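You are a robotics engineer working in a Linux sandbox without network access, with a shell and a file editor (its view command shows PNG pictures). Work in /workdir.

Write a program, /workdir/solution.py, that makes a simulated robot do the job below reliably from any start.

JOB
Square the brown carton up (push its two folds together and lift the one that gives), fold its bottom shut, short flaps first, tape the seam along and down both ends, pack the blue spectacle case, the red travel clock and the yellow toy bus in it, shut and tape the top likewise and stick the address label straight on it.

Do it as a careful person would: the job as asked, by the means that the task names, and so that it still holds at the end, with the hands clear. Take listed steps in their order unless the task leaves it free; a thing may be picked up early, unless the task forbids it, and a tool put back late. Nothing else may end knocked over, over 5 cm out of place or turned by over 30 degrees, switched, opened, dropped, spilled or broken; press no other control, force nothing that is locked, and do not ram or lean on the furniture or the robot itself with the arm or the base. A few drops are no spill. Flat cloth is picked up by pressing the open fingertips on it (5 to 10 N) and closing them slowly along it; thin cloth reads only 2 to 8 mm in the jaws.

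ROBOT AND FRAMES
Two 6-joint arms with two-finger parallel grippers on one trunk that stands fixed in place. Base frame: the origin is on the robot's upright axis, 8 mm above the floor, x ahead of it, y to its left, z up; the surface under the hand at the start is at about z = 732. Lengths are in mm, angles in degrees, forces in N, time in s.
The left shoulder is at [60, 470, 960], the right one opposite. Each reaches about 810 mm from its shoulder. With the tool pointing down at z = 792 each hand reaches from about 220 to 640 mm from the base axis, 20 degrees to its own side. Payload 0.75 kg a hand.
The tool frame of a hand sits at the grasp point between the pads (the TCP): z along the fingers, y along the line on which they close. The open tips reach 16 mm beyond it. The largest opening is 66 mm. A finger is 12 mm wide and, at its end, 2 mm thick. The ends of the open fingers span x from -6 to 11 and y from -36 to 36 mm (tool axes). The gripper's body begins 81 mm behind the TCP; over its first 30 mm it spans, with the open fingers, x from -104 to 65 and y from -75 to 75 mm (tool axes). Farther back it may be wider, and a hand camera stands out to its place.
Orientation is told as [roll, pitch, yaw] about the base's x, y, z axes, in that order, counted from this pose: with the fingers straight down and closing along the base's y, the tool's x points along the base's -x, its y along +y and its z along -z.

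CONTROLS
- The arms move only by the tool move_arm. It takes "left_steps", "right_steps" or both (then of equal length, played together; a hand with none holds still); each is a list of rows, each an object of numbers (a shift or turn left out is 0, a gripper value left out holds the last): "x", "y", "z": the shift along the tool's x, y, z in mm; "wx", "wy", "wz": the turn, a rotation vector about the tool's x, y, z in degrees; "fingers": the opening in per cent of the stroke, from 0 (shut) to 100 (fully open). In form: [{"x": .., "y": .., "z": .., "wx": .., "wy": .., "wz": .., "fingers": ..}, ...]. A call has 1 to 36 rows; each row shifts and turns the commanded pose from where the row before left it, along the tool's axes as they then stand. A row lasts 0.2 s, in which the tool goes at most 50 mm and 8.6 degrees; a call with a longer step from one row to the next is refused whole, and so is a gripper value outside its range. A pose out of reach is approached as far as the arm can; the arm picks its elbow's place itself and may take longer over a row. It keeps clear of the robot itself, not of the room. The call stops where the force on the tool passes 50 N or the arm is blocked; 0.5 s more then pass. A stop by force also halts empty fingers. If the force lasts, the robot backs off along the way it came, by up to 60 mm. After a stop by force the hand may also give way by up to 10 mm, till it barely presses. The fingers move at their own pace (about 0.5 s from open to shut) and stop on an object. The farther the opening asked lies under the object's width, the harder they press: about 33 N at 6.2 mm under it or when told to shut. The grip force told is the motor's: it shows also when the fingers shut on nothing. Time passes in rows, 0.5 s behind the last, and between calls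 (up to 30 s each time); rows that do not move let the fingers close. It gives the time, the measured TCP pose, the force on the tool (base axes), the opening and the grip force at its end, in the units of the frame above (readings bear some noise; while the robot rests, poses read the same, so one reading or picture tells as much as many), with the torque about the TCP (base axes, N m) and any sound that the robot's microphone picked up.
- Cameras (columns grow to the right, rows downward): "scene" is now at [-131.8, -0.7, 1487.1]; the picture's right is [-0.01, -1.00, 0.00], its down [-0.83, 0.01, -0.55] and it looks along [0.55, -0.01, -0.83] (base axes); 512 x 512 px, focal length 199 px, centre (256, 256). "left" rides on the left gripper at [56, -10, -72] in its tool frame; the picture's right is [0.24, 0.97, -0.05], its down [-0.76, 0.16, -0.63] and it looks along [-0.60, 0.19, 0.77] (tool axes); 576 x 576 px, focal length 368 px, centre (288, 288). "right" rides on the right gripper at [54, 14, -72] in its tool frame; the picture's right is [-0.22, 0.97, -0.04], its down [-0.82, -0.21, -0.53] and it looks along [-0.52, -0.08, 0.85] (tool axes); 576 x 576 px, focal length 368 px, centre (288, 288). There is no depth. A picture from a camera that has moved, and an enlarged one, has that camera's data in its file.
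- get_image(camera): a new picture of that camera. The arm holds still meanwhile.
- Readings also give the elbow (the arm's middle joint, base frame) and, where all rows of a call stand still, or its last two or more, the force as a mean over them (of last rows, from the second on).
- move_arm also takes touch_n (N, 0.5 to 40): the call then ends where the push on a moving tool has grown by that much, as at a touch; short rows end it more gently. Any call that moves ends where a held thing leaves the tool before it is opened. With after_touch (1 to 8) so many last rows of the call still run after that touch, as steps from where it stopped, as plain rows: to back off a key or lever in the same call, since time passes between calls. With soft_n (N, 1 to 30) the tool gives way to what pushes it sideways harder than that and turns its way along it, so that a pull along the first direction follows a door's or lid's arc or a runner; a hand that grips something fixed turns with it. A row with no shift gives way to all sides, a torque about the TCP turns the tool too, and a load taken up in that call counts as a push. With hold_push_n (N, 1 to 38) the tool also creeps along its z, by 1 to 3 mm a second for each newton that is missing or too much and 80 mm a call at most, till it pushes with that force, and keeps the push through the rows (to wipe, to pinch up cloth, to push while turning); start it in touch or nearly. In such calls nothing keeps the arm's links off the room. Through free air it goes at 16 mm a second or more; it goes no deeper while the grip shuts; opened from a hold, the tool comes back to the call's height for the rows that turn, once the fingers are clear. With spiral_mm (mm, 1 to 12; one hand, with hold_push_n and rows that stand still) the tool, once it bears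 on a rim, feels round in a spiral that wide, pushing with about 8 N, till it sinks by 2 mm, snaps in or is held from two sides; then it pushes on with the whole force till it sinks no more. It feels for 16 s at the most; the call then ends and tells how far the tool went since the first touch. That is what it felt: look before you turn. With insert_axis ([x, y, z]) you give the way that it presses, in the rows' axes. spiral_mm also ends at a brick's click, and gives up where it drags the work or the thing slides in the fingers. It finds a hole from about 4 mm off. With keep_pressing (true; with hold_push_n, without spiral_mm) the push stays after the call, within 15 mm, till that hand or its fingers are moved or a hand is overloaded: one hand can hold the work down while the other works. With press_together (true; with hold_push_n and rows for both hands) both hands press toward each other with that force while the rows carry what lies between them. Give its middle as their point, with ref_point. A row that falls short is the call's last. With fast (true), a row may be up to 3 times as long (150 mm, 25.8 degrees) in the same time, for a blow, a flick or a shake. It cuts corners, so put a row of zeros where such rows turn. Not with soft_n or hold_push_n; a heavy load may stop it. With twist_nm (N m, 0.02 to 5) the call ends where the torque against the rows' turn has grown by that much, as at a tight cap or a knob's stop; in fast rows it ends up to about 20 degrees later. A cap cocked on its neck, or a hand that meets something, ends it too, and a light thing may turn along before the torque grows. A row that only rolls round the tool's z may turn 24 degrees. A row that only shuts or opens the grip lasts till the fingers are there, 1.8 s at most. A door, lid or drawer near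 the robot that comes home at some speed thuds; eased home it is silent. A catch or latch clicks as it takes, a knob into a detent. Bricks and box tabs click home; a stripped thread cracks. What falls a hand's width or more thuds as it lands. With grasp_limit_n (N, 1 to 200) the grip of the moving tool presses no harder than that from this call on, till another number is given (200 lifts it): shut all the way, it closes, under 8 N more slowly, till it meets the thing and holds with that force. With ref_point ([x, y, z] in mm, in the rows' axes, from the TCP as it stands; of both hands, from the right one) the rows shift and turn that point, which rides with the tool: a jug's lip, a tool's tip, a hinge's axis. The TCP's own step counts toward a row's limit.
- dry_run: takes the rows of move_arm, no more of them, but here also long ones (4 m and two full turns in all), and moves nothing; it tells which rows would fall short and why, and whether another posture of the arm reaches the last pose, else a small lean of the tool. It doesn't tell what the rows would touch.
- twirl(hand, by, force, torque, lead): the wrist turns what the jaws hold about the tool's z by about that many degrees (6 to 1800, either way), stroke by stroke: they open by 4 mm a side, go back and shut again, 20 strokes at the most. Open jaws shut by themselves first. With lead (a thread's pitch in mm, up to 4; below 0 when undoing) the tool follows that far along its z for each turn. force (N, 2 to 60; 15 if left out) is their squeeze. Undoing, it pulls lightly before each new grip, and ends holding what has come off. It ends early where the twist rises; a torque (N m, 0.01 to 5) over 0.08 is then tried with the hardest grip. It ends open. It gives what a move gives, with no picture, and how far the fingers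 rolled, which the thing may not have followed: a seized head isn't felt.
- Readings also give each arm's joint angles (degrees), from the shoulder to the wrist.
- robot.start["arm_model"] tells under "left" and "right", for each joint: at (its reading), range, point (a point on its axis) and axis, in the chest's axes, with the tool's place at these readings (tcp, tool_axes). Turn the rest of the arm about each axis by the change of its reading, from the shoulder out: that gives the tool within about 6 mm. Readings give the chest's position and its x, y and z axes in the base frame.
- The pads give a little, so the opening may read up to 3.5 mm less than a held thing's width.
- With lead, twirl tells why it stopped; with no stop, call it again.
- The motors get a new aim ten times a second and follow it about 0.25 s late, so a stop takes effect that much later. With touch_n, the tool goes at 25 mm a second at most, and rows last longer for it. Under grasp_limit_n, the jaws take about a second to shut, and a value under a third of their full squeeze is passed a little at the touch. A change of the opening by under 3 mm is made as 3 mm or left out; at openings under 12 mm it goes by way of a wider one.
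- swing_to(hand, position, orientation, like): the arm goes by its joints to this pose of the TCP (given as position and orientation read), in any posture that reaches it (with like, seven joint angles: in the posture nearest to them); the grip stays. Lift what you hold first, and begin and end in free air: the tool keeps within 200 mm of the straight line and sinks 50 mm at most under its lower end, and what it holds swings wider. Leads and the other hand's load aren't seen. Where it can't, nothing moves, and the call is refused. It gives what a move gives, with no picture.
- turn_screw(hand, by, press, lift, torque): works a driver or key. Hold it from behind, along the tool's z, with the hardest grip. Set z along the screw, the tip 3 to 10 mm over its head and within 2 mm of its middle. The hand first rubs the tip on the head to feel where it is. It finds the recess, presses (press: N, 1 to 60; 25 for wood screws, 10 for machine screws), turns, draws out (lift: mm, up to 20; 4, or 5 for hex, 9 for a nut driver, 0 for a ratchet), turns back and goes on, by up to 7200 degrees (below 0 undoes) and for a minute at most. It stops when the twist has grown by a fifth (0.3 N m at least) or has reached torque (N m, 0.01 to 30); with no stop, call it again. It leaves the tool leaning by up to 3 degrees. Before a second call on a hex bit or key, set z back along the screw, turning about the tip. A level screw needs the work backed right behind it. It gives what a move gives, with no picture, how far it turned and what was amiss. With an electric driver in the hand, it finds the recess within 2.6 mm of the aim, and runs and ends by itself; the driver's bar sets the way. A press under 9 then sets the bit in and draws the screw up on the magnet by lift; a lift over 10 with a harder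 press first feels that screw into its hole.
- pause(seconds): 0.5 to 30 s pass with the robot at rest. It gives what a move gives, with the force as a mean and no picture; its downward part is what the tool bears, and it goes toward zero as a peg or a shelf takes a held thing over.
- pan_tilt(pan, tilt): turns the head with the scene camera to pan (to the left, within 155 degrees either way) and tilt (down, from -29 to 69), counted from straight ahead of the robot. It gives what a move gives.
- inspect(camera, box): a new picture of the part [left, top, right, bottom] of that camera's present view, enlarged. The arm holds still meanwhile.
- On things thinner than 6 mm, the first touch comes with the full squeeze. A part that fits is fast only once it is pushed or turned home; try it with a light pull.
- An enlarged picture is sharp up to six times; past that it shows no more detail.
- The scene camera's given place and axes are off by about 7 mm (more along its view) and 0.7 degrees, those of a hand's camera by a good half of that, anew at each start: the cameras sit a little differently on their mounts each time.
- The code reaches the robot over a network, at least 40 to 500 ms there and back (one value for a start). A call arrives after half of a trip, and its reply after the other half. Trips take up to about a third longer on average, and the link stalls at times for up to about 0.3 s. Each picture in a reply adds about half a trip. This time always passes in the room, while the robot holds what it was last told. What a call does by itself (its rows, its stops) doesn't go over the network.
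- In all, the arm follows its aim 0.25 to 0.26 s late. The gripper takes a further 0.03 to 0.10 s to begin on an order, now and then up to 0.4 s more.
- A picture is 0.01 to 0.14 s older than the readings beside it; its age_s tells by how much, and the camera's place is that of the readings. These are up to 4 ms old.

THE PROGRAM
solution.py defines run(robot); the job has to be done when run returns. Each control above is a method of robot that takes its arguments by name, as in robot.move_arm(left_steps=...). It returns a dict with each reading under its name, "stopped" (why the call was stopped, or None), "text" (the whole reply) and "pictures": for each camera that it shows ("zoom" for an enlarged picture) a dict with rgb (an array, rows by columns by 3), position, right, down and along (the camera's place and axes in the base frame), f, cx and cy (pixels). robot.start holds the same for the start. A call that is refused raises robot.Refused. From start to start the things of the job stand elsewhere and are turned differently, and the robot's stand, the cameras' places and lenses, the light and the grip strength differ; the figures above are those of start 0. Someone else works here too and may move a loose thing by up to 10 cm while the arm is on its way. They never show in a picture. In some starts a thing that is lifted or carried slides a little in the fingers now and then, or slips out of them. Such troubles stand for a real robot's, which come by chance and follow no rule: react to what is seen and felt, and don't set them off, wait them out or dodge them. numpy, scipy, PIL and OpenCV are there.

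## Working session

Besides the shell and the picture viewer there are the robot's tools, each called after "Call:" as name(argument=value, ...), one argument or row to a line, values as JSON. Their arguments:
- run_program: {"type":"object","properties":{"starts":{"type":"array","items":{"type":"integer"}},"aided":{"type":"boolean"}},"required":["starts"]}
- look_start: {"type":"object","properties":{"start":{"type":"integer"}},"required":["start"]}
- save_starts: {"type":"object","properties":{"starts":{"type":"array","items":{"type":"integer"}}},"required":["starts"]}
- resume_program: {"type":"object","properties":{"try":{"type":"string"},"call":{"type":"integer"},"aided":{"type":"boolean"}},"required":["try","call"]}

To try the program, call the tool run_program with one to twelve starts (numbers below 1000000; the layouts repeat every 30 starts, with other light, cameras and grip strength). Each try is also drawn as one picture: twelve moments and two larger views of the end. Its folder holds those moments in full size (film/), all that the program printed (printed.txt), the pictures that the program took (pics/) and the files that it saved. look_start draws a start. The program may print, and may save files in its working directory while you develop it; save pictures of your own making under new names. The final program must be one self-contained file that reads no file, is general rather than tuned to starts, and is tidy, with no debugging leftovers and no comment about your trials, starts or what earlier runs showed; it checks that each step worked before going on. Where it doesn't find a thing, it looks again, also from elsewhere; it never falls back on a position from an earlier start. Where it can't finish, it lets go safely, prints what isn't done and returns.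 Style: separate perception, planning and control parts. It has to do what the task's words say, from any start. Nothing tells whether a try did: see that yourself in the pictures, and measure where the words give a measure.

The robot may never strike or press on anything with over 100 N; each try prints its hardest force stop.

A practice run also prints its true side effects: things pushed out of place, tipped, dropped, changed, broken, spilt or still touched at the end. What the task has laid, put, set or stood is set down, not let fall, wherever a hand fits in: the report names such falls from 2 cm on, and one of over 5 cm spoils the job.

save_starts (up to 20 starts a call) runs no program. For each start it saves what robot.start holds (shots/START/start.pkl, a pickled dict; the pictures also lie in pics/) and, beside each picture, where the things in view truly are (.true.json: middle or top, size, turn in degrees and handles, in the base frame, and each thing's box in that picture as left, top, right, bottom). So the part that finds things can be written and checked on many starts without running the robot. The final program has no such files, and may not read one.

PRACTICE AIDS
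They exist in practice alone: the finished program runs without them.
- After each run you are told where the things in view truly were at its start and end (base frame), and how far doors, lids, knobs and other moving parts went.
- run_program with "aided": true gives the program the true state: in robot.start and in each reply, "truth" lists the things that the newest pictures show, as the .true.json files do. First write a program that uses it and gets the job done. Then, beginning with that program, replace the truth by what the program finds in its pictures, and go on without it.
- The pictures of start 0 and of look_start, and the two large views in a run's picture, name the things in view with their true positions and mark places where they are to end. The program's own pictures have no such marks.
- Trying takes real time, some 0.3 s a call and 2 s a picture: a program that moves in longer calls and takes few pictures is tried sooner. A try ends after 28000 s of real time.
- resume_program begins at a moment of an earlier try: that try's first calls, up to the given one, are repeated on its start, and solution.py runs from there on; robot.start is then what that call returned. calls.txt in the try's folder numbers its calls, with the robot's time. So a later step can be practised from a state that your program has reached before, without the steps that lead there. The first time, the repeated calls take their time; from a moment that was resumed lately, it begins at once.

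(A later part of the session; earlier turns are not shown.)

Call:
resume_program(
  try="125_start6",
  call=207,
  aided=true,
)

```text
start 6: the program ran to its end; ended at 710 s after 45 calls; force stops 0; side effects: none; picture: runs/130_start6/film.png
truly, at the start (base frame, mm): brown carton middle [453.0, -69.0, 736.0], turned -77.0 degrees; blue spectacle case middle [570.0, 219.0, 751.0], turned 59.0 degrees; brown carton inside top [409.0, -79.0, 807.0], turned -77.0 degrees; red travel clock middle [398.0, 332.0, 747.0], turned -32.0 degrees; yellow toy bus middle [454.0, 198.0, 753.0], turned -152.0 degrees; address label middle [596.0, 51.0, 809.0], turned -87.0 degrees; brown carton left bottom flap middle [364.0, -53.0, 742.0], turned to 0.0 degrees (shut 90.0, open 0.0); brown carton front bottom flap middle [368.0, -88.0, 736.0], turned to 0.0 degrees (shut 90.0, open 0.0); brown carton left wall middle [445.0, -35.0, 742.0], turned to 2.0 degrees (shut 90.0, open 0.0); brown carton back bottom flap middle [399.0, -225.0, 744.0], turned to 0.0 degrees (shut 90.0, open 0.0); brown carton back wall middle [483.0, -206.0, 744.0], turned to 178.0 degrees (shut 90.0, open 0.0); brown carton left top flap middle [525.0, -17.0, 742.0], turned to 0.0 degrees (shut 90.0, open 0.0); brown carton front top flap middle [537.0, -50.0, 736.0], turned to 0.0 degrees (shut 90.0, open 0.0); brown carton back top flap middle [568.0, -187.0, 744.0], turned to 0.0 degrees (shut 90.0, open 0.0); label feeder middle [622.0, 53.0, 771.0], turned -87.0 degrees
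truly, at the end (base frame, mm): brown carton middle [404.0, -181.0, 855.0], turned -36.0 degrees; blue spectacle case middle [570.0, 219.0, 751.0], turned 59.0 degrees; brown carton inside top [445.0, -123.0, 900.0], turned -36.0 degrees; red travel clock middle [398.0, 332.0, 747.0], turned -32.0 degrees; yellow toy bus middle [454.0, 198.0, 753.0], turned -152.0 degrees; address label middle [596.0, 51.0, 809.0], turned -87.0 degrees
truly, parts that move: brown carton left bottom flap turns from 90 (shut) to 0 (open) degrees: 0 at the start, 0 to 160.5 on the way, 90 at the end; brown carton front bottom flap turns from 90 (shut) to 0 (open) degrees: 0 at the start, -3.7 to 90.3 on the way, 90.3 at the end; brown carton left wall turns from 90 (shut) to 0 (open) degrees: 2 at the start, 2 to 135 on the way, 88.9 at the end; brown carton back bottom flap turns from 90 (shut) to 0 (open) degrees: 0 at the start, -13.9 to 90.4 on the way, 90.3 at the end; brown carton back wall turns from 90 (shut) to 0 (open) degrees: 178 at the start, 45 to 178 on the way, 91.1 at the end; brown carton left top flap turns from 90 (shut) to 0 (open) degrees: 0 at the start, 0 to 0.1 on the way, 0.1 at the end; brown carton front top flap turns from 90 (shut) to 0 (open) degrees: 0 at the start, -2 to 3 on the way, 1.5 at the end; brown carton back top flap turns from 90 (shut) to 0 (open) degrees: 0 at the start, -0.8 to 3.9 on the way, 0.6 at the end
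Once more, since the tape gun had to be turned over.
Once more, since the tape gun had to be turned over.
Once more, since the tape gun had to be turned over.
Once more, since the tape gun was not at its place.
```

```bash
cd /workdir; cat tmp/sim.txt | cut -c1-200 | tail -50; python3 build.py :
```

```text
0 7s sim995 [395, -90, -44]   
1 14s sim1130 [350, -150, -44]   
2 11s sim1078 [410, -130, -44]   
3 16s sim1115 [365, -170, -44]   
4 10s sim1070 [395, -90, -44]   HIT left feeder square_up>make_room>drag>advance; HIT left label square_up>make_room>drag>advance
5 17s sim1090 [350, -150, -39]   
6 9s sim982 [425, -90, -44]   
7 8s sim992 [395, -90, -44]   
8 10s sim998 [425, -90, -44]   
9 31s sim1184 [335, -230, -44]   
10 9s sim1055 [395, -90, -44]   
11 13s sim1127 [350, -110, -49]   
12 8s sim1015 [395, -90, -44]   
13 9s sim1059 [395, -90, -44]   
14 7s sim1022 [395, -90, -44]   
15 28s sim1148 [320, -150, -44]   
16 14s sim1156 [395, -90, -44]   
17 10s sim1106 [395, -130, -44]   
18 19s sim1219 [415, -230, -44]   
19 10s sim1066 [395, -90, -44]   
20 13s sim1062 [425, -90, -44]   
21 13s sim1161 [350, -130, -49]   
22 10s sim1120 [395, -90, -44]   
23 10s sim1066 [395, -90, -44]   
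24 14s sim1088 [425, -90, -44]   
25 8s sim1031 [395, -90, -44]   
26 13s sim1100 [365, -110, -39]   
27 8s sim1042 [395, -90, -44]   
28 9s sim1037 [395, -90, -44]   
29 10s sim1092 [395, -90, -44]   
```

Call:
run_program(
  starts=[60,62,65,75,76,68,69,70,71,72,73,78],
  aided=true,
)

```text
start 60: the simulator could not run this start; take another

start 62: the simulator could not run this start; take another

start 65: the simulator could not run this start; take another

start 75: the simulator could not run this start; take another

start 76: the simulator could not run this start; take another

start 68: the simulator could not run this start; take another

start 69: the simulator could not run this start; take another

start 70: the simulator could not run this start; take another

start 71: the simulator could not run this start; take another

start 72: the simulator could not run this start; take another

start 73: the simulator could not run this start; take another

start 78: the simulator could not run this start; take another
```

```bash
cd /workdir; ls runs | tail -15; df -h /workdir /tmp | cat; du -sh runs; ls runs/131* 2>/dev/null | head; free -m
```

```text
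128_start30
129_start15
130_start6
131_start60
131_start62
131_start65
131_start68
131_start69
131_start70
131_start71
131_start72
131_start73
131_start75
131_start76
131_start78
Filesystem      Size  Used Avail Use% Mounted on
/dev/vda        252G   12G   70G  14% /
/dev/vda        252G   12G   70G  14% /
9.1G	runs
runs/131_start60:
cp_103.pkl
cp_5.pkl
cp_58.pkl
cp_59.pkl
cp_6.pkl
cp_60.pkl
cp_61.pkl
cp_62.pkl
cp_65.pkl
               total        used        free      shared  buff/cache   available
Mem:            3984         407        3554          13         294        3577
Swap:              0           0           0
```

```bash
cd /workdir; for d in runs/131_*; do echo $d $(tail -1 $d/log.txt | cut -c1-100) $(stat -c %y $d/log.txt | cut -c12-19); done; ls runs/131_start60 | grep -v "^cp_\|^p[0-9]"; du -sh runs/125_start1 runs/125_start1/pics
```

```text
runs/131_start60 carton q=0.33 len=3672 [342, -157, 852] yaw -43.8 corner 89.2 [0, 3, -4, 1] 20:18:38
runs/131_start62 == square_up done #92 t=181 20:18:37
runs/131_start65 == stand_up done #92 t=210 20:18:25
runs/131_start68 #98 carry_by_flap R [323,-260,884] sf[2,2,1] F[-1,-2,1] w50 20:18:33
runs/131_start69 #113 grasp L [348,-25,751] sf[1,1,2] F[1,-1,1] w53 20:18:32
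runs/131_start70 #87 take_folds L [431,-54,749] sf[-3,0,-1] F[-3,4,4] w14 R [321,-411,749] sf[1,2,-1] F[-10,-6,19] w4 20:18:33
runs/131_start71 room 0.54 [66, 63, 23] 20:18:30
runs/131_start72 carton q=0.30 len=3893 [341, -149, 861] yaw -42.7 corner 87.8 [1, 2, -2, 0] 20:18:38
runs/131_start73 room 0.96 [24, 16, 2] 20:18:24
runs/131_start75 #111 advance L [321,-192,759] sf[4,4,-3] F[0,1,9] w0 R [263,-341,759] sf[0,-1,0] F[-1,0,10] w0 20:18:33
runs/131_start76 #107 overbend L [430,39,882] sf[-3,0,-1] F[2,-3,0] w14 20:18:30
runs/131_start78 site [350, -130, -44] 20:18:41
log.txt
pics
printed.txt
solution.py
93M	runs/125_start1
```

Call:
run_program(
  starts=[90,92,95,105,106,98,99,100,101,102,103,108],
  aided=true,
)

```text
start 90: the program ran to its end; ended at 1366 s after 484 calls; force stops 0; side effects: none; picture: runs/132_start90/film.png
truly, at the start (base frame, mm): brown carton middle [372.0, -144.0, 733.0], turned -93.0 degrees; blue spectacle case middle [333.0, 194.0, 751.0], turned -2.0 degrees; brown carton inside top [327.0, -141.0, 805.0], turned -93.0 degrees; red travel clock middle [341.0, 298.0, 744.0], turned -43.0 degrees; yellow toy bus middle [354.0, 102.0, 752.0], turned -39.0 degrees; address label middle [507.0, 48.0, 807.0], turned -120.0 degrees; brown carton left bottom flap middle [292.0, -104.0, 740.0], turned to 0.0 degrees (shut 90.0, open 0.0); brown carton front bottom flap middle [286.0, -139.0, 733.0], turned to 0.0 degrees (shut 90.0, open 0.0); brown carton left wall middle [374.0, -109.0, 740.0], turned to 2.0 degrees (shut 90.0, open 0.0); label feeder middle [529.0, 35.0, 769.0], turned -120.0 degrees; brown carton back bottom flap middle [277.0, -278.0, 742.0], turned to 0.0 degrees (shut 90.0, open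 0.0); brown carton back wall middle [363.0, -283.0, 742.0], turned to 178.0 degrees (shut 90.0, open 0.0); brown carton left top flap middle [456.0, -113.0, 740.0], turned to 0.0 degrees (shut 90.0, open 0.0); brown carton front top flap middle [458.0, -149.0, 733.0], turned to 0.0 degrees (shut 90.0, open 0.0); brown carton back top flap middle [450.0, -288.0, 742.0], turned to 0.0 degrees (shut 90.0, open 0.0)
truly, at the end (base frame, mm): brown carton middle [441.0, -41.0, 784.0], turned -45.0 degrees; blue spectacle case middle [425.0, -89.0, 758.0], turned -46.0 degrees; red travel clock middle [396.0, -105.0, 790.0], turned -135.0 degrees; yellow toy bus middle [373.0, -127.0, 757.0], turned -47.0 degrees; address label middle [406.0, -77.0, 837.0], turned -135.0 degrees; red tape gun middle [415.0, -506.0, 761.0], turned 19.0 degrees
truly, parts that move: brown carton left bottom flap turns from 90 (shut) to 0 (open) degrees: 0 at the start, 0 to 155 on the way, 89.7 at the end; brown carton front bottom flap turns from 90 (shut) to 0 (open) degrees: 0 at the start, 0 to 90.3 on the way, 90 at the end; brown carton left wall turns from 90 (shut) to 0 (open) degrees: 2 at the start, 2 to 135 on the way, 88.9 at the end; brown carton back bottom flap turns from 90 (shut) to 0 (open) degrees: 0 at the start, -16.6 to 90.3 on the way, 90 at the end; brown carton back wall turns from 90 (shut) to 0 (open) degrees: 178 at the start, 45 to 178 on the way, 91.1 at the end; brown carton left top flap turns from 90 (shut) to 0 (open) degrees: 0 at the start, 0 to 165.3 on the way, 89.8 at the end; brown carton front top flap turns from 90 (shut) to 0 (open) degrees: 0 at the start, -73.2 to 90.3 on the way, 90.1 at the end; brown carton back top flap turns from 90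 (shut) to 0 (open) degrees: 0 at the start, -70.5 to 90.3 on the way, 90.1 at the end
Once more, since the right hand has missed or lost what it was to hold.
Once more, since the tape gun had to be turned over.
Once more, since the tape gun had to be turned over.
Once more, since the tape gun was not at its place.

start 92: the program ran to its end; ended at 1475 s after 511 calls; force stops 0; side effects: none; picture: runs/132_start92/film.png
truly, at the start (base frame, mm): brown carton middle [417.0, -183.0, 732.0], turned -78.0 degrees; blue spectacle case middle [318.0, 267.0, 749.0], turned 62.0 degrees; brown carton inside top [374.0, -192.0, 804.0], turned -78.0 degrees; red travel clock middle [546.0, 268.0, 744.0], turned 137.0 degrees; yellow toy bus middle [423.0, 77.0, 749.0], turned -21.0 degrees; address label middle [584.0, 51.0, 806.0], turned -57.0 degrees; brown carton left bottom flap middle [329.0, -166.0, 739.0], turned to 0.0 degrees (shut 90.0, open 0.0); brown carton left wall middle [410.0, -149.0, 739.0], turned to 2.0 degrees (shut 90.0, open 0.0); brown carton front bottom flap middle [333.0, -201.0, 732.0], turned to 0.0 degrees (shut 90.0, open 0.0); brown carton left top flap middle [491.0, -131.0, 739.0], turned to 0.0 degrees (shut 90.0, open 0.0); brown carton front top flap middle [502.0, -165.0, 732.0], turned to 0.0 degrees (shut 90.0, open 0.0); brown carton back bottom flap middle [362.0, -338.0, 741.0], turned to 0.0 degrees (shut 90.0, open 0.0); brown carton back wall middle [446.0, -320.0, 741.0], turned to 178.0 degrees (shut 90.0, open 0.0); brown carton back top flap middle [531.0, -302.0, 741.0], turned to 0.0 degrees (shut 90.0, open 0.0); label feeder middle [606.0, 65.0, 768.0], turned -57.0 degrees
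truly, at the end (base frame, mm): brown carton middle [447.0, -72.0, 783.0], turned -37.0 degrees; blue spectacle case middle [445.0, -125.0, 757.0], turned -40.0 degrees; red travel clock middle [411.0, -140.0, 789.0], turned 144.0 degrees; yellow toy bus middle [392.0, -166.0, 754.0], turned -36.0 degrees; address label middle [412.0, -117.0, 836.0], turned -127.0 degrees
truly, parts that move: brown carton left bottom flap turns from 90 (shut) to 0 (open) degrees: 0 at the start, 0 to 157.4 on the way, 89.7 at the end; brown carton left wall turns from 90 (shut) to 0 (open) degrees: 2 at the start, 2 to 135 on the way, 88.9 at the end; brown carton front bottom flap turns from 90 (shut) to 0 (open) degrees: 0 at the start, 0 to 90.3 on the way, 90 at the end; brown carton left top flap turns from 90 (shut) to 0 (open) degrees: 0 at the start, 0 to 166.1 on the way, 90.5 at the end; brown carton front top flap turns from 90 (shut) to 0 (open) degrees: 0 at the start, -76 to 90.4 on the way, 90.2 at the end; brown carton back bottom flap turns from 90 (shut) to 0 (open) degrees: 0 at the start, -18.8 to 90.4 on the way, 90 at the end; brown carton back wall turns from 90 (shut) to 0 (open) degrees: 178 at the start, 45 to 178 on the way, 91.1 at the end; brown carton back top flap turns from 90 (shut) to 0 (open) degrees: 0 at the start, -66.5 to 90.3 on the way, 90.1 at the end
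Once more, since the right hand has missed or lost what it was to hold.

start 95: the program ran to its end; ended at 1352 s after 487 calls; force stops 0; side effects: none; picture: runs/132_start95/film.png
truly, at the start (base frame, mm): brown carton middle [360.0, -204.0, 747.0], turned -89.0 degrees; blue spectacle case middle [367.0, 181.0, 764.0], turned -167.0 degrees; brown carton inside top [315.0, -205.0, 819.0], turned -89.0 degrees; red travel clock middle [522.0, 252.0, 758.0], turned -119.0 degrees; yellow toy bus middle [310.0, -5.0, 764.0], turned 15.0 degrees; address label middle [515.0, -9.0, 821.0], turned -69.0 degrees; brown carton left bottom flap middle [277.0, -170.0, 754.0], turned to 0.0 degrees (shut 90.0, open 0.0); brown carton left wall middle [359.0, -169.0, 754.0], turned to 2.0 degrees (shut 90.0, open 0.0); brown carton front bottom flap middle [273.0, -205.0, 747.0], turned to 0.0 degrees (shut 90.0, open 0.0); brown carton left top flap middle [442.0, -168.0, 754.0], turned to 0.0 degrees (shut 90.0, open 0.0); label feeder middle [540.0, 0.0, 783.0], turned -69.0 degrees; brown carton front top flap middle [446.0, -203.0, 747.0], turned to 0.0 degrees (shut 90.0, open 0.0); brown carton back bottom flap middle [275.0, -345.0, 756.0], turned to 0.0 degrees (shut 90.0, open 0.0); brown carton back wall middle [362.0, -344.0, 756.0], turned to 178.0 degrees (shut 90.0, open 0.0); brown carton back top flap middle [448.0, -343.0, 756.0], turned to 0.0 degrees (shut 90.0, open 0.0)
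truly, at the end (base frame, mm): brown carton middle [441.0, -121.0, 798.0], turned -42.0 degrees; blue spectacle case middle [430.0, -173.0, 772.0], turned 138.0 degrees; red travel clock middle [406.0, -195.0, 803.0], turned 136.0 degrees; yellow toy bus middle [381.0, -215.0, 770.0], turned 138.0 degrees; address label middle [400.0, -157.0, 851.0], turned -132.0 degrees; red tape gun middle [437.0, -567.0, 775.0], turned -23.0 degrees; brown carton back top flap middle [371.0, -203.0, 849.0], turned to 90.2 degrees (shut 90.0, open 0.0)
truly, parts that move: brown carton left bottom flap turns from 90 (shut) to 0 (open) degrees: 0 at the start, 0 to 159.8 on the way, 89.7 at the end; brown carton left wall turns from 90 (shut) to 0 (open) degrees: 2 at the start, 2 to 135 on the way, 88.9 at the end; brown carton front bottom flap turns from 90 (shut) to 0 (open) degrees: 0 at the start, 0 to 90.3 on the way, 90 at the end; brown carton left top flap turns from 90 (shut) to 0 (open) degrees: 0 at the start, 0 to 165.9 on the way, 90.4 at the end; brown carton front top flap turns from 90 (shut) to 0 (open) degrees: 0 at the start, -83.8 to 90.4 on the way, 90.2 at the end; brown carton back bottom flap turns from 90 (shut) to 0 (open) degrees: 0 at the start, -15.9 to 90.3 on the way, 90 at the end; brown carton back wall turns from 90 (shut) to 0 (open) degrees: 178 at the start, 45 to 178 on the way, 91.1 at the end; brown carton back top flap turns from 90 (shut) to 0 (open) degrees: 0 at the start, -65.7 to 90.4 on the way, 90.2 at the end

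start 105: the program ran to its end; ended at 2115 s after 749 calls; force stops 0; side effects: none; picture: runs/132_start105/film.png
truly, at the start (base frame, mm): brown carton middle [275.0, -420.0, 748.0], turned -111.0 degrees; blue spectacle case middle [322.0, -76.0, 764.0], turned -120.0 degrees; brown carton inside top [233.0, -404.0, 820.0], turned -111.0 degrees; red travel clock middle [584.0, 41.0, 761.0], turned -32.0 degrees; yellow toy bus middle [463.0, -9.0, 766.0], turned 85.0 degrees; address label middle [534.0, -173.0, 822.0], turned -110.0 degrees; brown carton left top flap middle [364.0, -416.0, 755.0], turned to 0.0 degrees (shut 90.0, open 0.0); brown carton front top flap middle [356.0, -451.0, 748.0], turned to 0.0 degrees (shut 90.0, open 0.0); brown carton left wall middle [287.0, -387.0, 755.0], turned to 2.0 degrees (shut 90.0, open 0.0); brown carton back top flap middle [306.0, -581.0, 757.0], turned to 0.0 degrees (shut 90.0, open 0.0); brown carton left bottom flap middle [210.0, -358.0, 755.0], turned to 0.0 degrees (shut 90.0, open 0.0); brown carton back wall middle [225.0, -551.0, 757.0], turned to 178.0 degrees (shut 90.0, open 0.0); parcel leaflet middle [680.0, -509.0, 879.0], turned -102.0 degrees; label feeder middle [559.0, -182.0, 784.0], turned -110.0 degrees; red tape gun middle [280.0, -753.0, 776.0], turned -47.0 degrees
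truly, at the end (base frame, mm): brown carton middle [368.0, -100.0, 799.0], turned -43.0 degrees; address label middle [331.0, -140.0, 852.0], turned -133.0 degrees; red tape gun middle [279.0, -757.0, 776.0], turned -48.0 degrees; brown carton right top flap middle [372.0, -204.0, 846.0], turned to 89.9 degrees (shut 90.0, open 0.0); brown carton back top flap middle [299.0, -183.0, 850.0], turned to 90.2 degrees (shut 90.0, open 0.0)
truly, parts that move: brown carton left top flap turns from 90 (shut) to 0 (open) degrees: 0 at the start, 0 to 167.2 on the way, 90.4 at the end; brown carton front top flap turns from 90 (shut) to 0 (open) degrees: 0 at the start, -77.6 to 90.4 on the way, 90.3 at the end; brown carton left wall turns from 90 (shut) to 0 (open) degrees: 2 at the start, 2 to 135 on the way, 87.3 at the end; brown carton back top flap turns from 90 (shut) to 0 (open) degrees: 0 at the start, -69 to 90.4 on the way, 90.2 at the end; brown carton left bottom flap turns from 90 (shut) to 0 (open) degrees: 0 at the start, 0 to 163.5 on the way, 89.7 at the end; brown carton back wall turns from 90 (shut) to 0 (open) degrees: 178 at the start, 45 to 178 on the way, 92.7 at the end; brown carton front bottom flap turns from 90 (shut) to 0 (open) degrees: 0 at the start, -0.3 to 90.5 on the way, 90 at the end; brown carton back bottom flap turns from 90 (shut) to 0 (open) degrees: 0 at the start, -16.7 to 90.5 on the way, 90 at the end
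Once more, since a short flap did not go in.
Once more, since the tape gun had to be laid ready.
Once more, since the tape gun was not at its place.
Once more, since the tape has gaps.
Once more, since the tape gun had to be laid ready.
Once more, since the tape gun was not at its place.
Once more, since the right hand has missed or lost what it was to hold.
Once more, since the tape gun had to be laid ready.
Once more, since the tape gun was not at its place.

start 106: the program ran to its end; ended at 1347 s after 535 calls; force stops 0; side effects: none; picture: runs/132_start106/film.png
truly, at the start (base frame, mm): brown carton middle [495.0, -108.0, 737.0], turned -108.0 degrees; blue spectacle case middle [420.0, 277.0, 755.0], turned 136.0 degrees; brown carton inside top [452.0, -94.0, 809.0], turned -108.0 degrees; red travel clock middle [675.0, 154.0, 748.0], turned -87.0 degrees; yellow toy bus middle [395.0, 106.0, 757.0], turned 22.0 degrees; address label middle [541.0, 84.0, 811.0], turned -94.0 degrees; brown carton back bottom flap middle [368.0, -213.0, 746.0], turned to 0.0 degrees (shut 90.0, open 0.0); brown carton front bottom flap middle [413.0, -80.0, 737.0], turned to 0.0 degrees (shut 90.0, open 0.0); brown carton left bottom flap middle [428.0, -48.0, 744.0], turned to 0.0 degrees (shut 90.0, open 0.0); brown carton back wall middle [450.0, -240.0, 746.0], turned to 178.0 degrees (shut 90.0, open 0.0); brown carton left wall middle [506.0, -74.0, 744.0], turned to 2.0 degrees (shut 90.0, open 0.0); brown carton back top flap middle [532.0, -268.0, 746.0], turned to 0.0 degrees (shut 90.0, open 0.0); brown carton front top flap middle [577.0, -135.0, 737.0], turned to 0.0 degrees (shut 90.0, open 0.0); brown carton left top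 flap middle [584.0, -101.0, 744.0], turned to 0.0 degrees (shut 90.0, open 0.0); label feeder middle [567.0, 82.0, 773.0], turned -94.0 degrees
truly, at the end (base frame, mm): brown carton middle [424.0, -34.0, 788.0], turned -41.0 degrees; blue spectacle case middle [411.0, -84.0, 762.0], turned -38.0 degrees; red travel clock middle [375.0, -96.0, 795.0], turned 137.0 degrees; yellow toy bus middle [373.0, -133.0, 762.0], turned 140.0 degrees; address label middle [388.0, -76.0, 841.0], turned -131.0 degrees; red tape gun middle [485.0, -531.0, 765.0], turned 6.0 degrees
truly, parts that move: brown carton back bottom flap turns from 90 (shut) to 0 (open) degrees: 0 at the start, -16 to 90.4 on the way, 90 at the end; brown carton front bottom flap turns from 90 (shut) to 0 (open) degrees: 0 at the start, 0 to 90.4 on the way, 90 at the end; brown carton left bottom flap turns from 90 (shut) to 0 (open) degrees: 0 at the start, 0 to 162.7 on the way, 89.7 at the end; brown carton back wall turns from 90 (shut) to 0 (open) degrees: 178 at the start, 45 to 178 on the way, 92 at the end; brown carton left wall turns from 90 (shut) to 0 (open) degrees: 2 at the start, 2 to 135 on the way, 88 at the end; brown carton back top flap turns from 90 (shut) to 0 (open) degrees: 0 at the start, -69.3 to 90.3 on the way, 90.2 at the end; brown carton front top flap turns from 90 (shut) to 0 (open) degrees: 0 at the start, -75.2 to 90.3 on the way, 90.3 at the end; brown carton left top flap turns from 90 (shut) to 0 (open) degrees: 0 at the start, 0 to 167 on the way, 89.9 at the end
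Once more, since the travel clock had to be pulled nearer.
Once more, since the long flaps do not stay in.

start 98: the program ran to its end; ended at 1325 s after 473 calls; force stops 0; side effects: none; picture: runs/132_start98/film.png
truly, at the start (base frame, mm): brown carton middle [437.0, -151.0, 735.0], turned -91.0 degrees; blue spectacle case middle [570.0, 256.0, 751.0], turned 130.0 degrees; brown carton inside top [393.0, -150.0, 807.0], turned -91.0 degrees; red travel clock middle [433.0, 32.0, 746.0], turned 152.0 degrees; yellow toy bus middle [473.0, 128.0, 752.0], turned 114.0 degrees; address label middle [580.0, 29.0, 808.0], turned -97.0 degrees; brown carton left bottom flap middle [356.0, -114.0, 741.0], turned to 0.0 degrees (shut 90.0, open 0.0); brown carton front bottom flap middle [351.0, -149.0, 735.0], turned to 0.0 degrees (shut 90.0, open 0.0); brown carton left wall middle [438.0, -116.0, 741.0], turned to 2.0 degrees (shut 90.0, open 0.0); brown carton back bottom flap middle [348.0, -289.0, 744.0], turned to 0.0 degrees (shut 90.0, open 0.0); brown carton back wall middle [434.0, -291.0, 744.0], turned to 178.0 degrees (shut 90.0, open 0.0); brown carton left top flap middle [520.0, -118.0, 741.0], turned to 0.0 degrees (shut 90.0, open 0.0); brown carton front top flap middle [523.0, -153.0, 735.0], turned to 0.0 degrees (shut 90.0, open 0.0); brown carton back top flap middle [520.0, -293.0, 744.0], turned to 0.0 degrees (shut 90.0, open 0.0); label feeder middle [606.0, 26.0, 771.0], turned -97.0 degrees; parcel leaflet middle [745.0, -335.0, 866.0], turned -88.0 degrees
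truly, at the end (base frame, mm): brown carton middle [450.0, -19.0, 786.0], turned -36.0 degrees; blue spectacle case middle [442.0, -78.0, 758.0], turned 144.0 degrees; brown carton inside top [408.0, -77.0, 741.0], turned -36.0 degrees; red travel clock middle [409.0, -89.0, 789.0], turned -38.0 degrees; yellow toy bus middle [388.0, -112.0, 756.0], turned 146.0 degrees; address label middle [418.0, -63.0, 838.0], turned -126.0 degrees; red tape gun middle [476.0, -647.0, 762.0], turned -49.0 degrees
truly, parts that move: brown carton left bottom flap turns from 90 (shut) to 0 (open) degrees: 0 at the start, 0 to 160.3 on the way, 89.7 at the end; brown carton front bottom flap turns from 90 (shut) to 0 (open) degrees: 0 at the start, 0 to 90.3 on the way, 90 at the end; brown carton left wall turns from 90 (shut) to 0 (open) degrees: 2 at the start, 2 to 135 on the way, 87.5 at the end; brown carton back bottom flap turns from 90 (shut) to 0 (open) degrees: 0 at the start, -14.5 to 90.3 on the way, 90 at the end; brown carton back wall turns from 90 (shut) to 0 (open) degrees: 178 at the start, 45 to 178 on the way, 92.5 at the end; brown carton left top flap turns from 90 (shut) to 0 (open) degrees: 0 at the start, 0 to 166.6 on the way, 89.9 at the end; brown carton front top flap turns from 90 (shut) to 0 (open) degrees: 0 at the start, -79.2 to 90.3 on the way, 90 at the end; brown carton back top flap turns from 90 (shut) to 0 (open) degrees: 0 at the start, -69 to 90.4 on the way, 90.1 at the end

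start 99: the program ran to its end; ended at 1431 s after 556 calls; force stops 0; side effects: none; picture: runs/132_start99/film.png
truly, at the start (base frame, mm): brown carton middle [337.0, -289.0, 749.0], turned -81.0 degrees; blue spectacle case middle [614.0, 78.0, 766.0], turned -123.0 degrees; brown carton inside top [293.0, -297.0, 821.0], turned -81.0 degrees; red travel clock middle [352.0, -25.0, 761.0], turned -89.0 degrees; yellow toy bus middle [421.0, -69.0, 768.0], turned -115.0 degrees; address label middle [549.0, -136.0, 823.0], turned -74.0 degrees; label feeder middle [574.0, -129.0, 785.0], turned -74.0 degrees; brown carton left top flap middle [413.0, -241.0, 756.0], turned to 0.0 degrees (shut 90.0, open 0.0); brown carton left wall middle [332.0, -255.0, 756.0], turned to 2.0 degrees (shut 90.0, open 0.0); brown carton back wall middle [360.0, -427.0, 758.0], turned to 178.0 degrees (shut 90.0, open 0.0); brown carton back bottom flap middle [275.0, -442.0, 758.0], turned to 0.0 degrees (shut 90.0, open 0.0); brown carton front bottom flap middle [252.0, -303.0, 749.0], turned to 0.0 degrees (shut 90.0, open 0.0); brown carton left bottom flap middle [250.0, -268.0, 756.0], turned to 0.0 degrees (shut 90.0, open 0.0); brown carton back top flap middle [445.0, -413.0, 758.0], turned to 0.0 degrees (shut 90.0, open 0.0); brown carton front top flap middle [423.0, -275.0, 749.0], turned to 0.0 degrees (shut 90.0, open 0.0); red tape gun middle [309.0, -702.0, 777.0], turned 48.0 degrees
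truly, at the end (base frame, mm): brown carton middle [383.0, -184.0, 800.0], turned -43.0 degrees; blue spectacle case middle [375.0, -239.0, 773.0], turned 135.0 degrees; red travel clock middle [343.0, -251.0, 807.0], turned 136.0 degrees; yellow toy bus middle [321.0, -271.0, 773.0], turned -43.0 degrees; address label middle [343.0, -219.0, 853.0], turned -134.0 degrees; red tape gun middle [313.0, -696.0, 777.0], turned 45.0 degrees; brown carton back top flap middle [312.0, -265.0, 851.0], turned to 90.2 degrees (shut 90.0, open 0.0); brown carton right top flap middle [386.0, -287.0, 847.0], turned to 89.9 degrees (shut 90.0, open 0.0); brown carton back wall middle [287.0, -291.0, 800.0], turned to 91.9 degrees (shut 90.0, open 0.0); brown carton right wall middle [413.0, -311.0, 800.0], turned to 88.1 degrees (shut 90.0, open 0.0); brown carton front top flap middle [358.0, -210.0, 851.0], turned to 90.2 degrees (shut 90.0, open 0.0); brown carton left top flap middle [284.0, -188.0, 845.0], turned to 92.1 degrees (shut 90.0, open 0.0)
truly, parts that move: brown carton left top flap turns from 90 (shut) to 0 (open) degrees: 0 at the start, 0 to 166.8 on the way, 92.1 at the end; brown carton left wall turns from 90 (shut) to 0 (open) degrees: 2 at the start, 2 to 135 on the way, 88.1 at the end; brown carton back wall turns from 90 (shut) to 0 (open) degrees: 178 at the start, 45 to 178 on the way, 91.9 at the end; brown carton back bottom flap turns from 90 (shut) to 0 (open) degrees: 0 at the start, -16.9 to 90.4 on the way, 90 at the end; brown carton front bottom flap turns from 90 (shut) to 0 (open) degrees: 0 at the start, 0 to 90.4 on the way, 90 at the end; brown carton left bottom flap turns from 90 (shut) to 0 (open) degrees: 0 at the start, 0 to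 167.4 on the way, 89.7 at the end; brown carton back top flap turns from 90 (shut) to 0 (open) degrees: 0 at the start, -68.1 to 90.3 on the way, 90.2 at the end; brown carton front top flap turns from 90 (shut) to 0 (open) degrees: 0 at the start, -77.8 to 90.4 on the way, 90.2 at the end
Once more, since the spectacle case had to be pulled nearer.

start 100: the program ran to its end; ended at 1292 s after 483 calls; force stops 0; side effects: none; picture: runs/132_start100/film.png
truly, at the start (base frame, mm): brown carton middle [402.0, -170.0, 748.0], turned -109.0 degrees; blue spectacle case middle [388.0, 142.0, 763.0], turned 30.0 degrees; brown carton inside top [359.0, -156.0, 819.0], turned -109.0 degrees; red travel clock middle [526.0, 250.0, 760.0], turned 143.0 degrees; yellow toy bus middle [367.0, 28.0, 766.0], turned 27.0 degrees; address label middle [551.0, 71.0, 821.0], turned -95.0 degrees; brown carton left wall middle [413.0, -137.0, 754.0], turned to 2.0 degrees (shut 90.0, open 0.0); brown carton left bottom flap middle [335.0, -110.0, 754.0], turned to 0.0 degrees (shut 90.0, open 0.0); brown carton front bottom flap middle [320.0, -142.0, 748.0], turned to 0.0 degrees (shut 90.0, open 0.0); brown carton back wall middle [357.0, -303.0, 756.0], turned to 178.0 degrees (shut 90.0, open 0.0); brown carton left top flap middle [491.0, -163.0, 754.0], turned to 0.0 degrees (shut 90.0, open 0.0); brown carton front top flap middle [483.0, -198.0, 748.0], turned to 0.0 degrees (shut 90.0, open 0.0); brown carton back bottom flap middle [275.0, -275.0, 756.0], turned to 0.0 degrees (shut 90.0, open 0.0); brown carton back top flap middle [438.0, -330.0, 756.0], turned to 0.0 degrees (shut 90.0, open 0.0); label feeder middle [577.0, 68.0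, 783.0], turned -95.0 degrees; red tape gun middle [456.0, -530.0, 775.0], turned -2.0 degrees
truly, at the end (base frame, mm): brown carton middle [439.0, -35.0, 798.0], turned -42.0 degrees; blue spectacle case middle [427.0, -88.0, 770.0], turned 137.0 degrees; brown carton inside top [391.0, -88.0, 754.0], turned -42.0 degrees; red travel clock middle [392.0, -101.0, 804.0], turned 134.0 degrees; yellow toy bus middle [377.0, -123.0, 771.0], turned -43.0 degrees; address label middle [405.0, -76.0, 851.0], turned -133.0 degrees; red tape gun middle [468.0, -530.0, 775.0], turned 0.0 degrees
truly, parts that move: brown carton left wall turns from 90 (shut) to 0 (open) degrees: 2 at the start, 2 to 135 on the way, 87.2 at the end; brown carton left bottom flap turns from 90 (shut) to 0 (open) degrees: 0 at the start, 0 to 157.5 on the way, 89.7 at the end; brown carton front bottom flap turns from 90 (shut) to 0 (open) degrees: 0 at the start, 0 to 90.3 on the way, 90 at the end; brown carton back wall turns from 90 (shut) to 0 (open) degrees: 178 at the start, 45 to 178 on the way, 92.8 at the end; brown carton left top flap turns from 90 (shut) to 0 (open) degrees: 0 at the start, 0 to 167 on the way, 89.9 at the end; brown carton front top flap turns from 90 (shut) to 0 (open) degrees: 0 at the start, -82.5 to 90.3 on the way, 90.2 at the end; brown carton back bottom flap turns from 90 (shut) to 0 (open) degrees: 0 at the start, -17.6 to 90.4 on the way, 90 at the end; brown carton back top flap turns from 90 (shut) to 0 (open) degrees: 0 at the start, -69 to 90.4 on the way, 90.2 at the end
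Once more, since the left hand has missed or lost what it was to hold.

start 101: the program ran to its end; ended at 568 s after 310 calls; force stops 0; side effects: none; picture: runs/132_start101/film.png
truly, at the start (base frame, mm): brown carton middle [307.0, -336.0, 732.0], turned -103.0 degrees; blue spectacle case middle [360.0, 38.0, 749.0], turned -116.0 degrees; brown carton inside top [264.0, -326.0, 804.0], turned -103.0 degrees; red travel clock middle [484.0, 68.0, 744.0], turned 122.0 degrees; yellow toy bus middle [398.0, -114.0, 750.0], turned 6.0 degrees; address label middle [559.0, -119.0, 806.0], turned -128.0 degrees; brown carton back wall middle [275.0, -473.0, 741.0], turned to 178.0 degrees (shut 90.0, open 0.0); brown carton back bottom flap middle [191.0, -453.0, 741.0], turned to 0.0 degrees (shut 90.0, open 0.0); brown carton front bottom flap middle [223.0, -317.0, 732.0], turned to 0.0 degrees (shut 90.0, open 0.0); brown carton left wall middle [315.0, -302.0, 739.0], turned to 2.0 degrees (shut 90.0, open 0.0); brown carton left bottom flap middle [235.0, -283.0, 739.0], turned to 0.0 degrees (shut 90.0, open 0.0); brown carton back top flap middle [360.0, -492.0, 741.0], turned to 0.0 degrees (shut 90.0, open 0.0); brown carton front top flap middle [391.0, -356.0, 732.0], turned to 0.0 degrees (shut 90.0, open 0.0); brown carton left top flap middle [396.0, -321.0, 739.0], turned to 0.0 degrees (shut 90.0, open 0.0); label feeder middle [579.0, -134.0, 768.0], turned -128.0 degrees
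truly, at the end (base frame, mm): brown carton middle [315.0, -321.0, 732.0], turned -104.0 degrees; blue spectacle case middle [360.0, 38.0, 749.0], turned -116.0 degrees; brown carton inside top [272.0, -310.0, 804.0], turned -104.0 degrees; red travel clock middle [484.0, 68.0, 744.0], turned 122.0 degrees; yellow toy bus middle [384.0, 180.0, 750.0], turned 8.0 degrees; address label middle [559.0, -119.0, 806.0], turned -128.0 degrees; brown carton left wall middle [324.0, -287.0, 739.0], turned to 2.0 degrees (shut 90.0, open 0.0); brown carton left bottom flap middle [244.0, -267.0, 739.0], turned to 0.0 degrees (shut 90.0, open 0.0); brown carton front bottom flap middle [232.0, -300.0, 732.0], turned to 0.0 degrees (shut 90.0, open 0.0); brown carton left top flap middle [404.0, -307.0, 739.0], turned to 0.0 degrees (shut 90.0, open 0.0); brown carton front top flap middle [399.0, -342.0, 732.0], turned to 0.0 degrees (shut 90.0, open 0.0); brown carton back wall middle [281.0, -456.0, 741.0], turned to 178.0 degrees (shut 90.0, open 0.0); brown carton back bottom flap middle [198.0, -435.0, 741.0], turned to 0.0 degrees (shut 90.0, open 0.0); label feeder middle [579.0, -134.0, 768.0], turned -128.0 degrees; brown carton back top flap middle [365.0, -477.0, 741.0], turned to 0.0 degrees (shut 90.0, open 0.0)
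truly, parts that move: brown carton back wall turns from 90 (shut) to 0 (open) degrees: 178 at the start, 178 to 178 on the way, 178 at the end; brown carton back bottom flap turns from 90 (shut) to 0 (open) degrees: 0 at the start, 0 to 0 on the way, 0 at the end; brown carton front bottom flap turns from 90 (shut) to 0 (open) degrees: 0 at the start, 0 to 0 on the way, 0 at the end; brown carton left wall turns from 90 (shut) to 0 (open) degrees: 2 at the start, 2 to 2.1 on the way, 2 at the end; brown carton left bottom flap turns from 90 (shut) to 0 (open) degrees: 0 at the start, 0 to 0 on the way, 0 at the end; brown carton back top flap turns from 90 (shut) to 0 (open) degrees: 0 at the start, 0 to 0 on the way, 0 at the end; brown carton front top flap turns from 90 (shut) to 0 (open) degrees: 0 at the start, 0 to 0 on the way, 0 at the end; brown carton left top flap turns from 90 (shut) to 0 (open) degrees: 0 at the start, 0 to 0 on the way, 0 at the end
Once more, since the toy bus had to be pulled nearer.
FAILED square_up #310 Cramped('there is no room for the hands')

start 102: the program ran to its end; ended at 1429 s after 497 calls; force stops 0; side effects: none; picture: runs/132_start102/film.png
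truly, at the start (base frame, mm): brown carton middle [365.0, -114.0, 743.0], turned -84.0 degrees; blue spectacle case middle [412.0, 321.0, 761.0], turned 117.0 degrees; brown carton inside top [320.0, -119.0, 815.0], turned -84.0 degrees; red travel clock middle [386.0, 110.0, 754.0], turned 55.0 degrees; yellow toy bus middle [562.0, 364.0, 762.0], turned -8.0 degrees; address label middle [594.0, 112.0, 817.0], turned -130.0 degrees; brown carton left wall middle [361.0, -79.0, 750.0], turned to 2.0 degrees (shut 90.0, open 0.0); brown carton left bottom flap middle [279.0, -88.0, 750.0], turned to 0.0 degrees (shut 90.0, open 0.0); brown carton front bottom flap middle [279.0, -124.0, 743.0], turned to 0.0 degrees (shut 90.0, open 0.0); brown carton back wall middle [380.0, -253.0, 752.0], turned to 178.0 degrees (shut 90.0, open 0.0); brown carton left top flap middle [443.0, -70.0, 750.0], turned to 0.0 degrees (shut 90.0, open 0.0); brown carton back bottom flap middle [295.0, -263.0, 752.0], turned to 0.0 degrees (shut 90.0, open 0.0); brown carton front top flap middle [450.0, -104.0, 743.0], turned to 0.0 degrees (shut 90.0, open 0.0); brown carton back top flap middle [466.0, -243.0, 752.0], turned to 0.0 degrees (shut 90.0, open 0.0); label feeder middle [614.0, 96.0, 779.0], turned -130.0 degrees
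truly, at the end (base frame, mm): brown carton middle [430.0, -29.0, 794.0], turned -37.0 degrees; blue spectacle case middle [421.0, -83.0, 768.0], turned 144.0 degrees; red travel clock middle [396.0, -98.0, 801.0], turned 144.0 degrees; yellow toy bus middle [372.0, -122.0, 767.0], turned -37.0 degrees; address label middle [401.0, -68.0, 849.0], turned -127.0 degrees; red tape gun middle [485.0, -457.0, 770.0], turned 10.0 degrees
truly, parts that move: brown carton left wall turns from 90 (shut) to 0 (open) degrees: 2 at the start, 2 to 135 on the way, 89.6 at the end; brown carton left bottom flap turns from 90 (shut) to 0 (open) degrees: 0 at the start, 0 to 160.8 on the way, 89.7 at the end; brown carton front bottom flap turns from 90 (shut) to 0 (open) degrees: 0 at the start, -1.5 to 90.4 on the way, 90 at the end; brown carton back wall turns from 90 (shut) to 0 (open) degrees: 178 at the start, 45 to 178 on the way, 90.4 at the end; brown carton left top flap turns from 90 (shut) to 0 (open) degrees: 0 at the start, -0.1 to 165.8 on the way, 91.3 at the end; brown carton back bottom flap turns from 90 (shut) to 0 (open) degrees: 0 at the start, -19.9 to 90.4 on the way, 90 at the end; brown carton front top flap turns from 90 (shut) to 0 (open) degrees: 0 at the start, -76.7 to 90.4 on the way, 89.2 at the end; brown carton back top flap turns from 90 (shut) to 0 (open) degrees: 0 at the start, -70.5 to 90.4 on the way, 90.1 at the end
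Once more, since a short flap did not go in.

start 103: the program ran to its end; ended at 1279 s after 504 calls; force stops 0; side effects: none; picture: runs/132_start103/film.png
truly, at the start (base frame, mm): brown carton middle [376.0, -240.0, 739.0], turned -104.0 degrees; blue spectacle case middle [331.0, 192.0, 756.0], turned 91.0 degrees; brown carton inside top [332.0, -229.0, 810.0], turned -104.0 degrees; red travel clock middle [484.0, 195.0, 751.0], turned 91.0 degrees; yellow toy bus middle [365.0, 4.0, 757.0], turned 13.0 degrees; address label middle [488.0, 54.0, 812.0], turned -88.0 degrees; label feeder middle [514.0, 55.0, 774.0], turned -88.0 degrees; brown carton left wall middle [384.0, -206.0, 745.0], turned to 2.0 degrees (shut 90.0, open 0.0); brown carton left bottom flap middle [304.0, -186.0, 745.0], turned to 0.0 degrees (shut 90.0, open 0.0); brown carton front bottom flap middle [292.0, -219.0, 739.0], turned to 0.0 degrees (shut 90.0, open 0.0); brown carton left top flap middle [464.0, -227.0, 745.0], turned to 0.0 degrees (shut 90.0, open 0.0); brown carton front top flap middle [459.0, -262.0, 739.0], turned to 0.0 degrees (shut 90.0, open 0.0); brown carton back wall middle [341.0, -376.0, 747.0], turned to 178.0 degrees (shut 90.0, open 0.0); brown carton back bottom flap middle [257.0, -354.0, 747.0], turned to 0.0 degrees (shut 90.0, open 0.0); brown carton back top flap middle [425.0, -397.0, 747.0], turned to 0.0 degrees (shut 90.0, open 0.0)
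truly, at the end (base frame, mm): brown carton middle [416.0, -27.0, 789.0], turned -45.0 degrees; blue spectacle case middle [411.0, -80.0, 763.0], turned 137.0 degrees; brown carton inside top [365.0, -77.0, 745.0], turned -45.0 degrees; red travel clock middle [367.0, -87.0, 795.0], turned 134.0 degrees; yellow toy bus middle [344.0, -106.0, 761.0], turned 137.0 degrees; address label middle [377.0, -67.0, 842.0], turned -136.0 degrees; red tape gun middle [459.0, -615.0, 766.0], turned 16.0 degrees
truly, parts that move: brown carton left wall turns from 90 (shut) to 0 (open) degrees: 2 at the start, 2 to 135 on the way, 87.2 at the end; brown carton left bottom flap turns from 90 (shut) to 0 (open) degrees: 0 at the start, 0 to 157 on the way, 89.7 at the end; brown carton front bottom flap turns from 90 (shut) to 0 (open) degrees: 0 at the start, 0 to 90.4 on the way, 90 at the end; brown carton left top flap turns from 90 (shut) to 0 (open) degrees: 0 at the start, 0 to 167.3 on the way, 90 at the end; brown carton front top flap turns from 90 (shut) to 0 (open) degrees: 0 at the start, -77.5 to 90.4 on the way, 90.3 at the end; brown carton back wall turns from 90 (shut) to 0 (open) degrees: 178 at the start, 45 to 178 on the way, 92.8 at the end; brown carton back bottom flap turns from 90 (shut) to 0 (open) degrees: 0 at the start, -16.2 to 90.4 on the way, 90 at the end; brown carton back top flap turns from 90 (shut) to 0 (open) degrees: 0 at the start, -71.2 to 90.3 on the way, 90.2 at the end

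start 108: the program ran to its end; ended at 2163 s after 840 calls; force stops 0; side effects: none; picture: runs/132_start108/film.png
truly, at the start (base frame, mm): brown carton middle [395.0, -230.0, 745.0], turned -96.0 degrees; blue spectacle case middle [391.0, 228.0, 761.0], turned 56.0 degrees; brown carton inside top [351.0, -225.0, 817.0], turned -96.0 degrees; red travel clock middle [580.0, 145.0, 757.0], turned -39.0 degrees; yellow toy bus middle [367.0, 90.0, 763.0], turned 152.0 degrees; address label middle [501.0, -50.0, 819.0], turned -60.0 degrees; brown carton back top flap middle [467.0, -378.0, 754.0], turned to 0.0 degrees (shut 90.0, open 0.0); brown carton back wall middle [381.0, -369.0, 754.0], turned to 178.0 degrees (shut 90.0, open 0.0); brown carton front top flap middle [481.0, -239.0, 745.0], turned to 0.0 degrees (shut 90.0, open 0.0); brown carton left top flap middle [481.0, -203.0, 752.0], turned to 0.0 degrees (shut 90.0, open 0.0); brown carton left wall middle [399.0, -195.0, 752.0], turned to 2.0 degrees (shut 90.0, open 0.0); brown carton back bottom flap middle [295.0, -360.0, 754.0], turned to 0.0 degrees (shut 90.0, open 0.0); parcel leaflet middle [700.0, -357.0, 876.0], turned -105.0 degrees; brown carton front bottom flap middle [310.0, -221.0, 745.0], turned to 0.0 degrees (shut 90.0, open 0.0); brown carton left bottom flap middle [317.0, -186.0, 752.0], turned to 0.0 degrees (shut 90.0, open 0.0); label feeder middle [523.0, -37.0, 781.0], turned -60.0 degrees
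truly, at the end (base frame, mm): brown carton middle [469.0, -179.0, 796.0], turned -44.0 degrees; blue spectacle case middle [462.0, -224.0, 768.0], turned -50.0 degrees; red travel clock middle [432.0, -253.0, 802.0], turned -43.0 degrees; yellow toy bus middle [413.0, -269.0, 768.0], turned 138.0 degrees; address label middle [426.0, -216.0, 850.0], turned -133.0 degrees; red tape gun middle [356.0, -601.0, 773.0], turned -32.0 degrees; brown carton back top flap middle [399.0, -261.0, 847.0], turned to 89.2 degrees (shut 90.0, open 0.0); brown carton back wall middle [375.0, -287.0, 796.0], turned to 92.8 degrees (shut 90.0, open 0.0); brown carton right top flap middle [472.0, -283.0, 843.0], turned to 89.7 degrees (shut 90.0, open 0.0)
truly, parts that move: brown carton back top flap turns from 90 (shut) to 0 (open) degrees: 0 at the start, -76 to 89.3 on the way, 89.2 at the end; brown carton back wall turns from 90 (shut) to 0 (open) degrees: 178 at the start, 45 to 178 on the way, 92.8 at the end; brown carton front top flap turns from 90 (shut) to 0 (open) degrees: 0 at the start, -61.1 to 90.4 on the way, 90 at the end; brown carton left top flap turns from 90 (shut) to 0 (open) degrees: 0 at the start, 0 to 168.3 on the way, 91.4 at the end; brown carton left wall turns from 90 (shut) to 0 (open) degrees: 2 at the start, 2 to 135 on the way, 87.2 at the end; brown carton back bottom flap turns from 90 (shut) to 0 (open) degrees: 0 at the start, -17.5 to 90.4 on the way, 89.8 at the end; brown carton front bottom flap turns from 90 (shut) to 0 (open) degrees: 0 at the start, -0.1 to 90.3 on the way, 89.8 at the end; brown carton left bottom flap turns from 90 (shut) to 0 (open) degrees: 0 at the start, 0 to 161.3 on the way, 89.7 at the end
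Once more, since a fold has slipped off the fingertips.
Once more, since the carton does not stay square.
Once more, since the right hand has missed or lost what it was to hold.
Once more, since the tape gun had to be turned over.
Once more, since the tape gun had to be turned over.
Once more, since the tape gun had to be turned over.
Once more, since the tape gun was not at its place.
Once more, since the tape gun had to be laid ready.
Once more, since the right hand has missed or lost what it was to hold.
Once more, since the tape gun had to be laid ready.
Once more, since the tape gun was not at its place.
```

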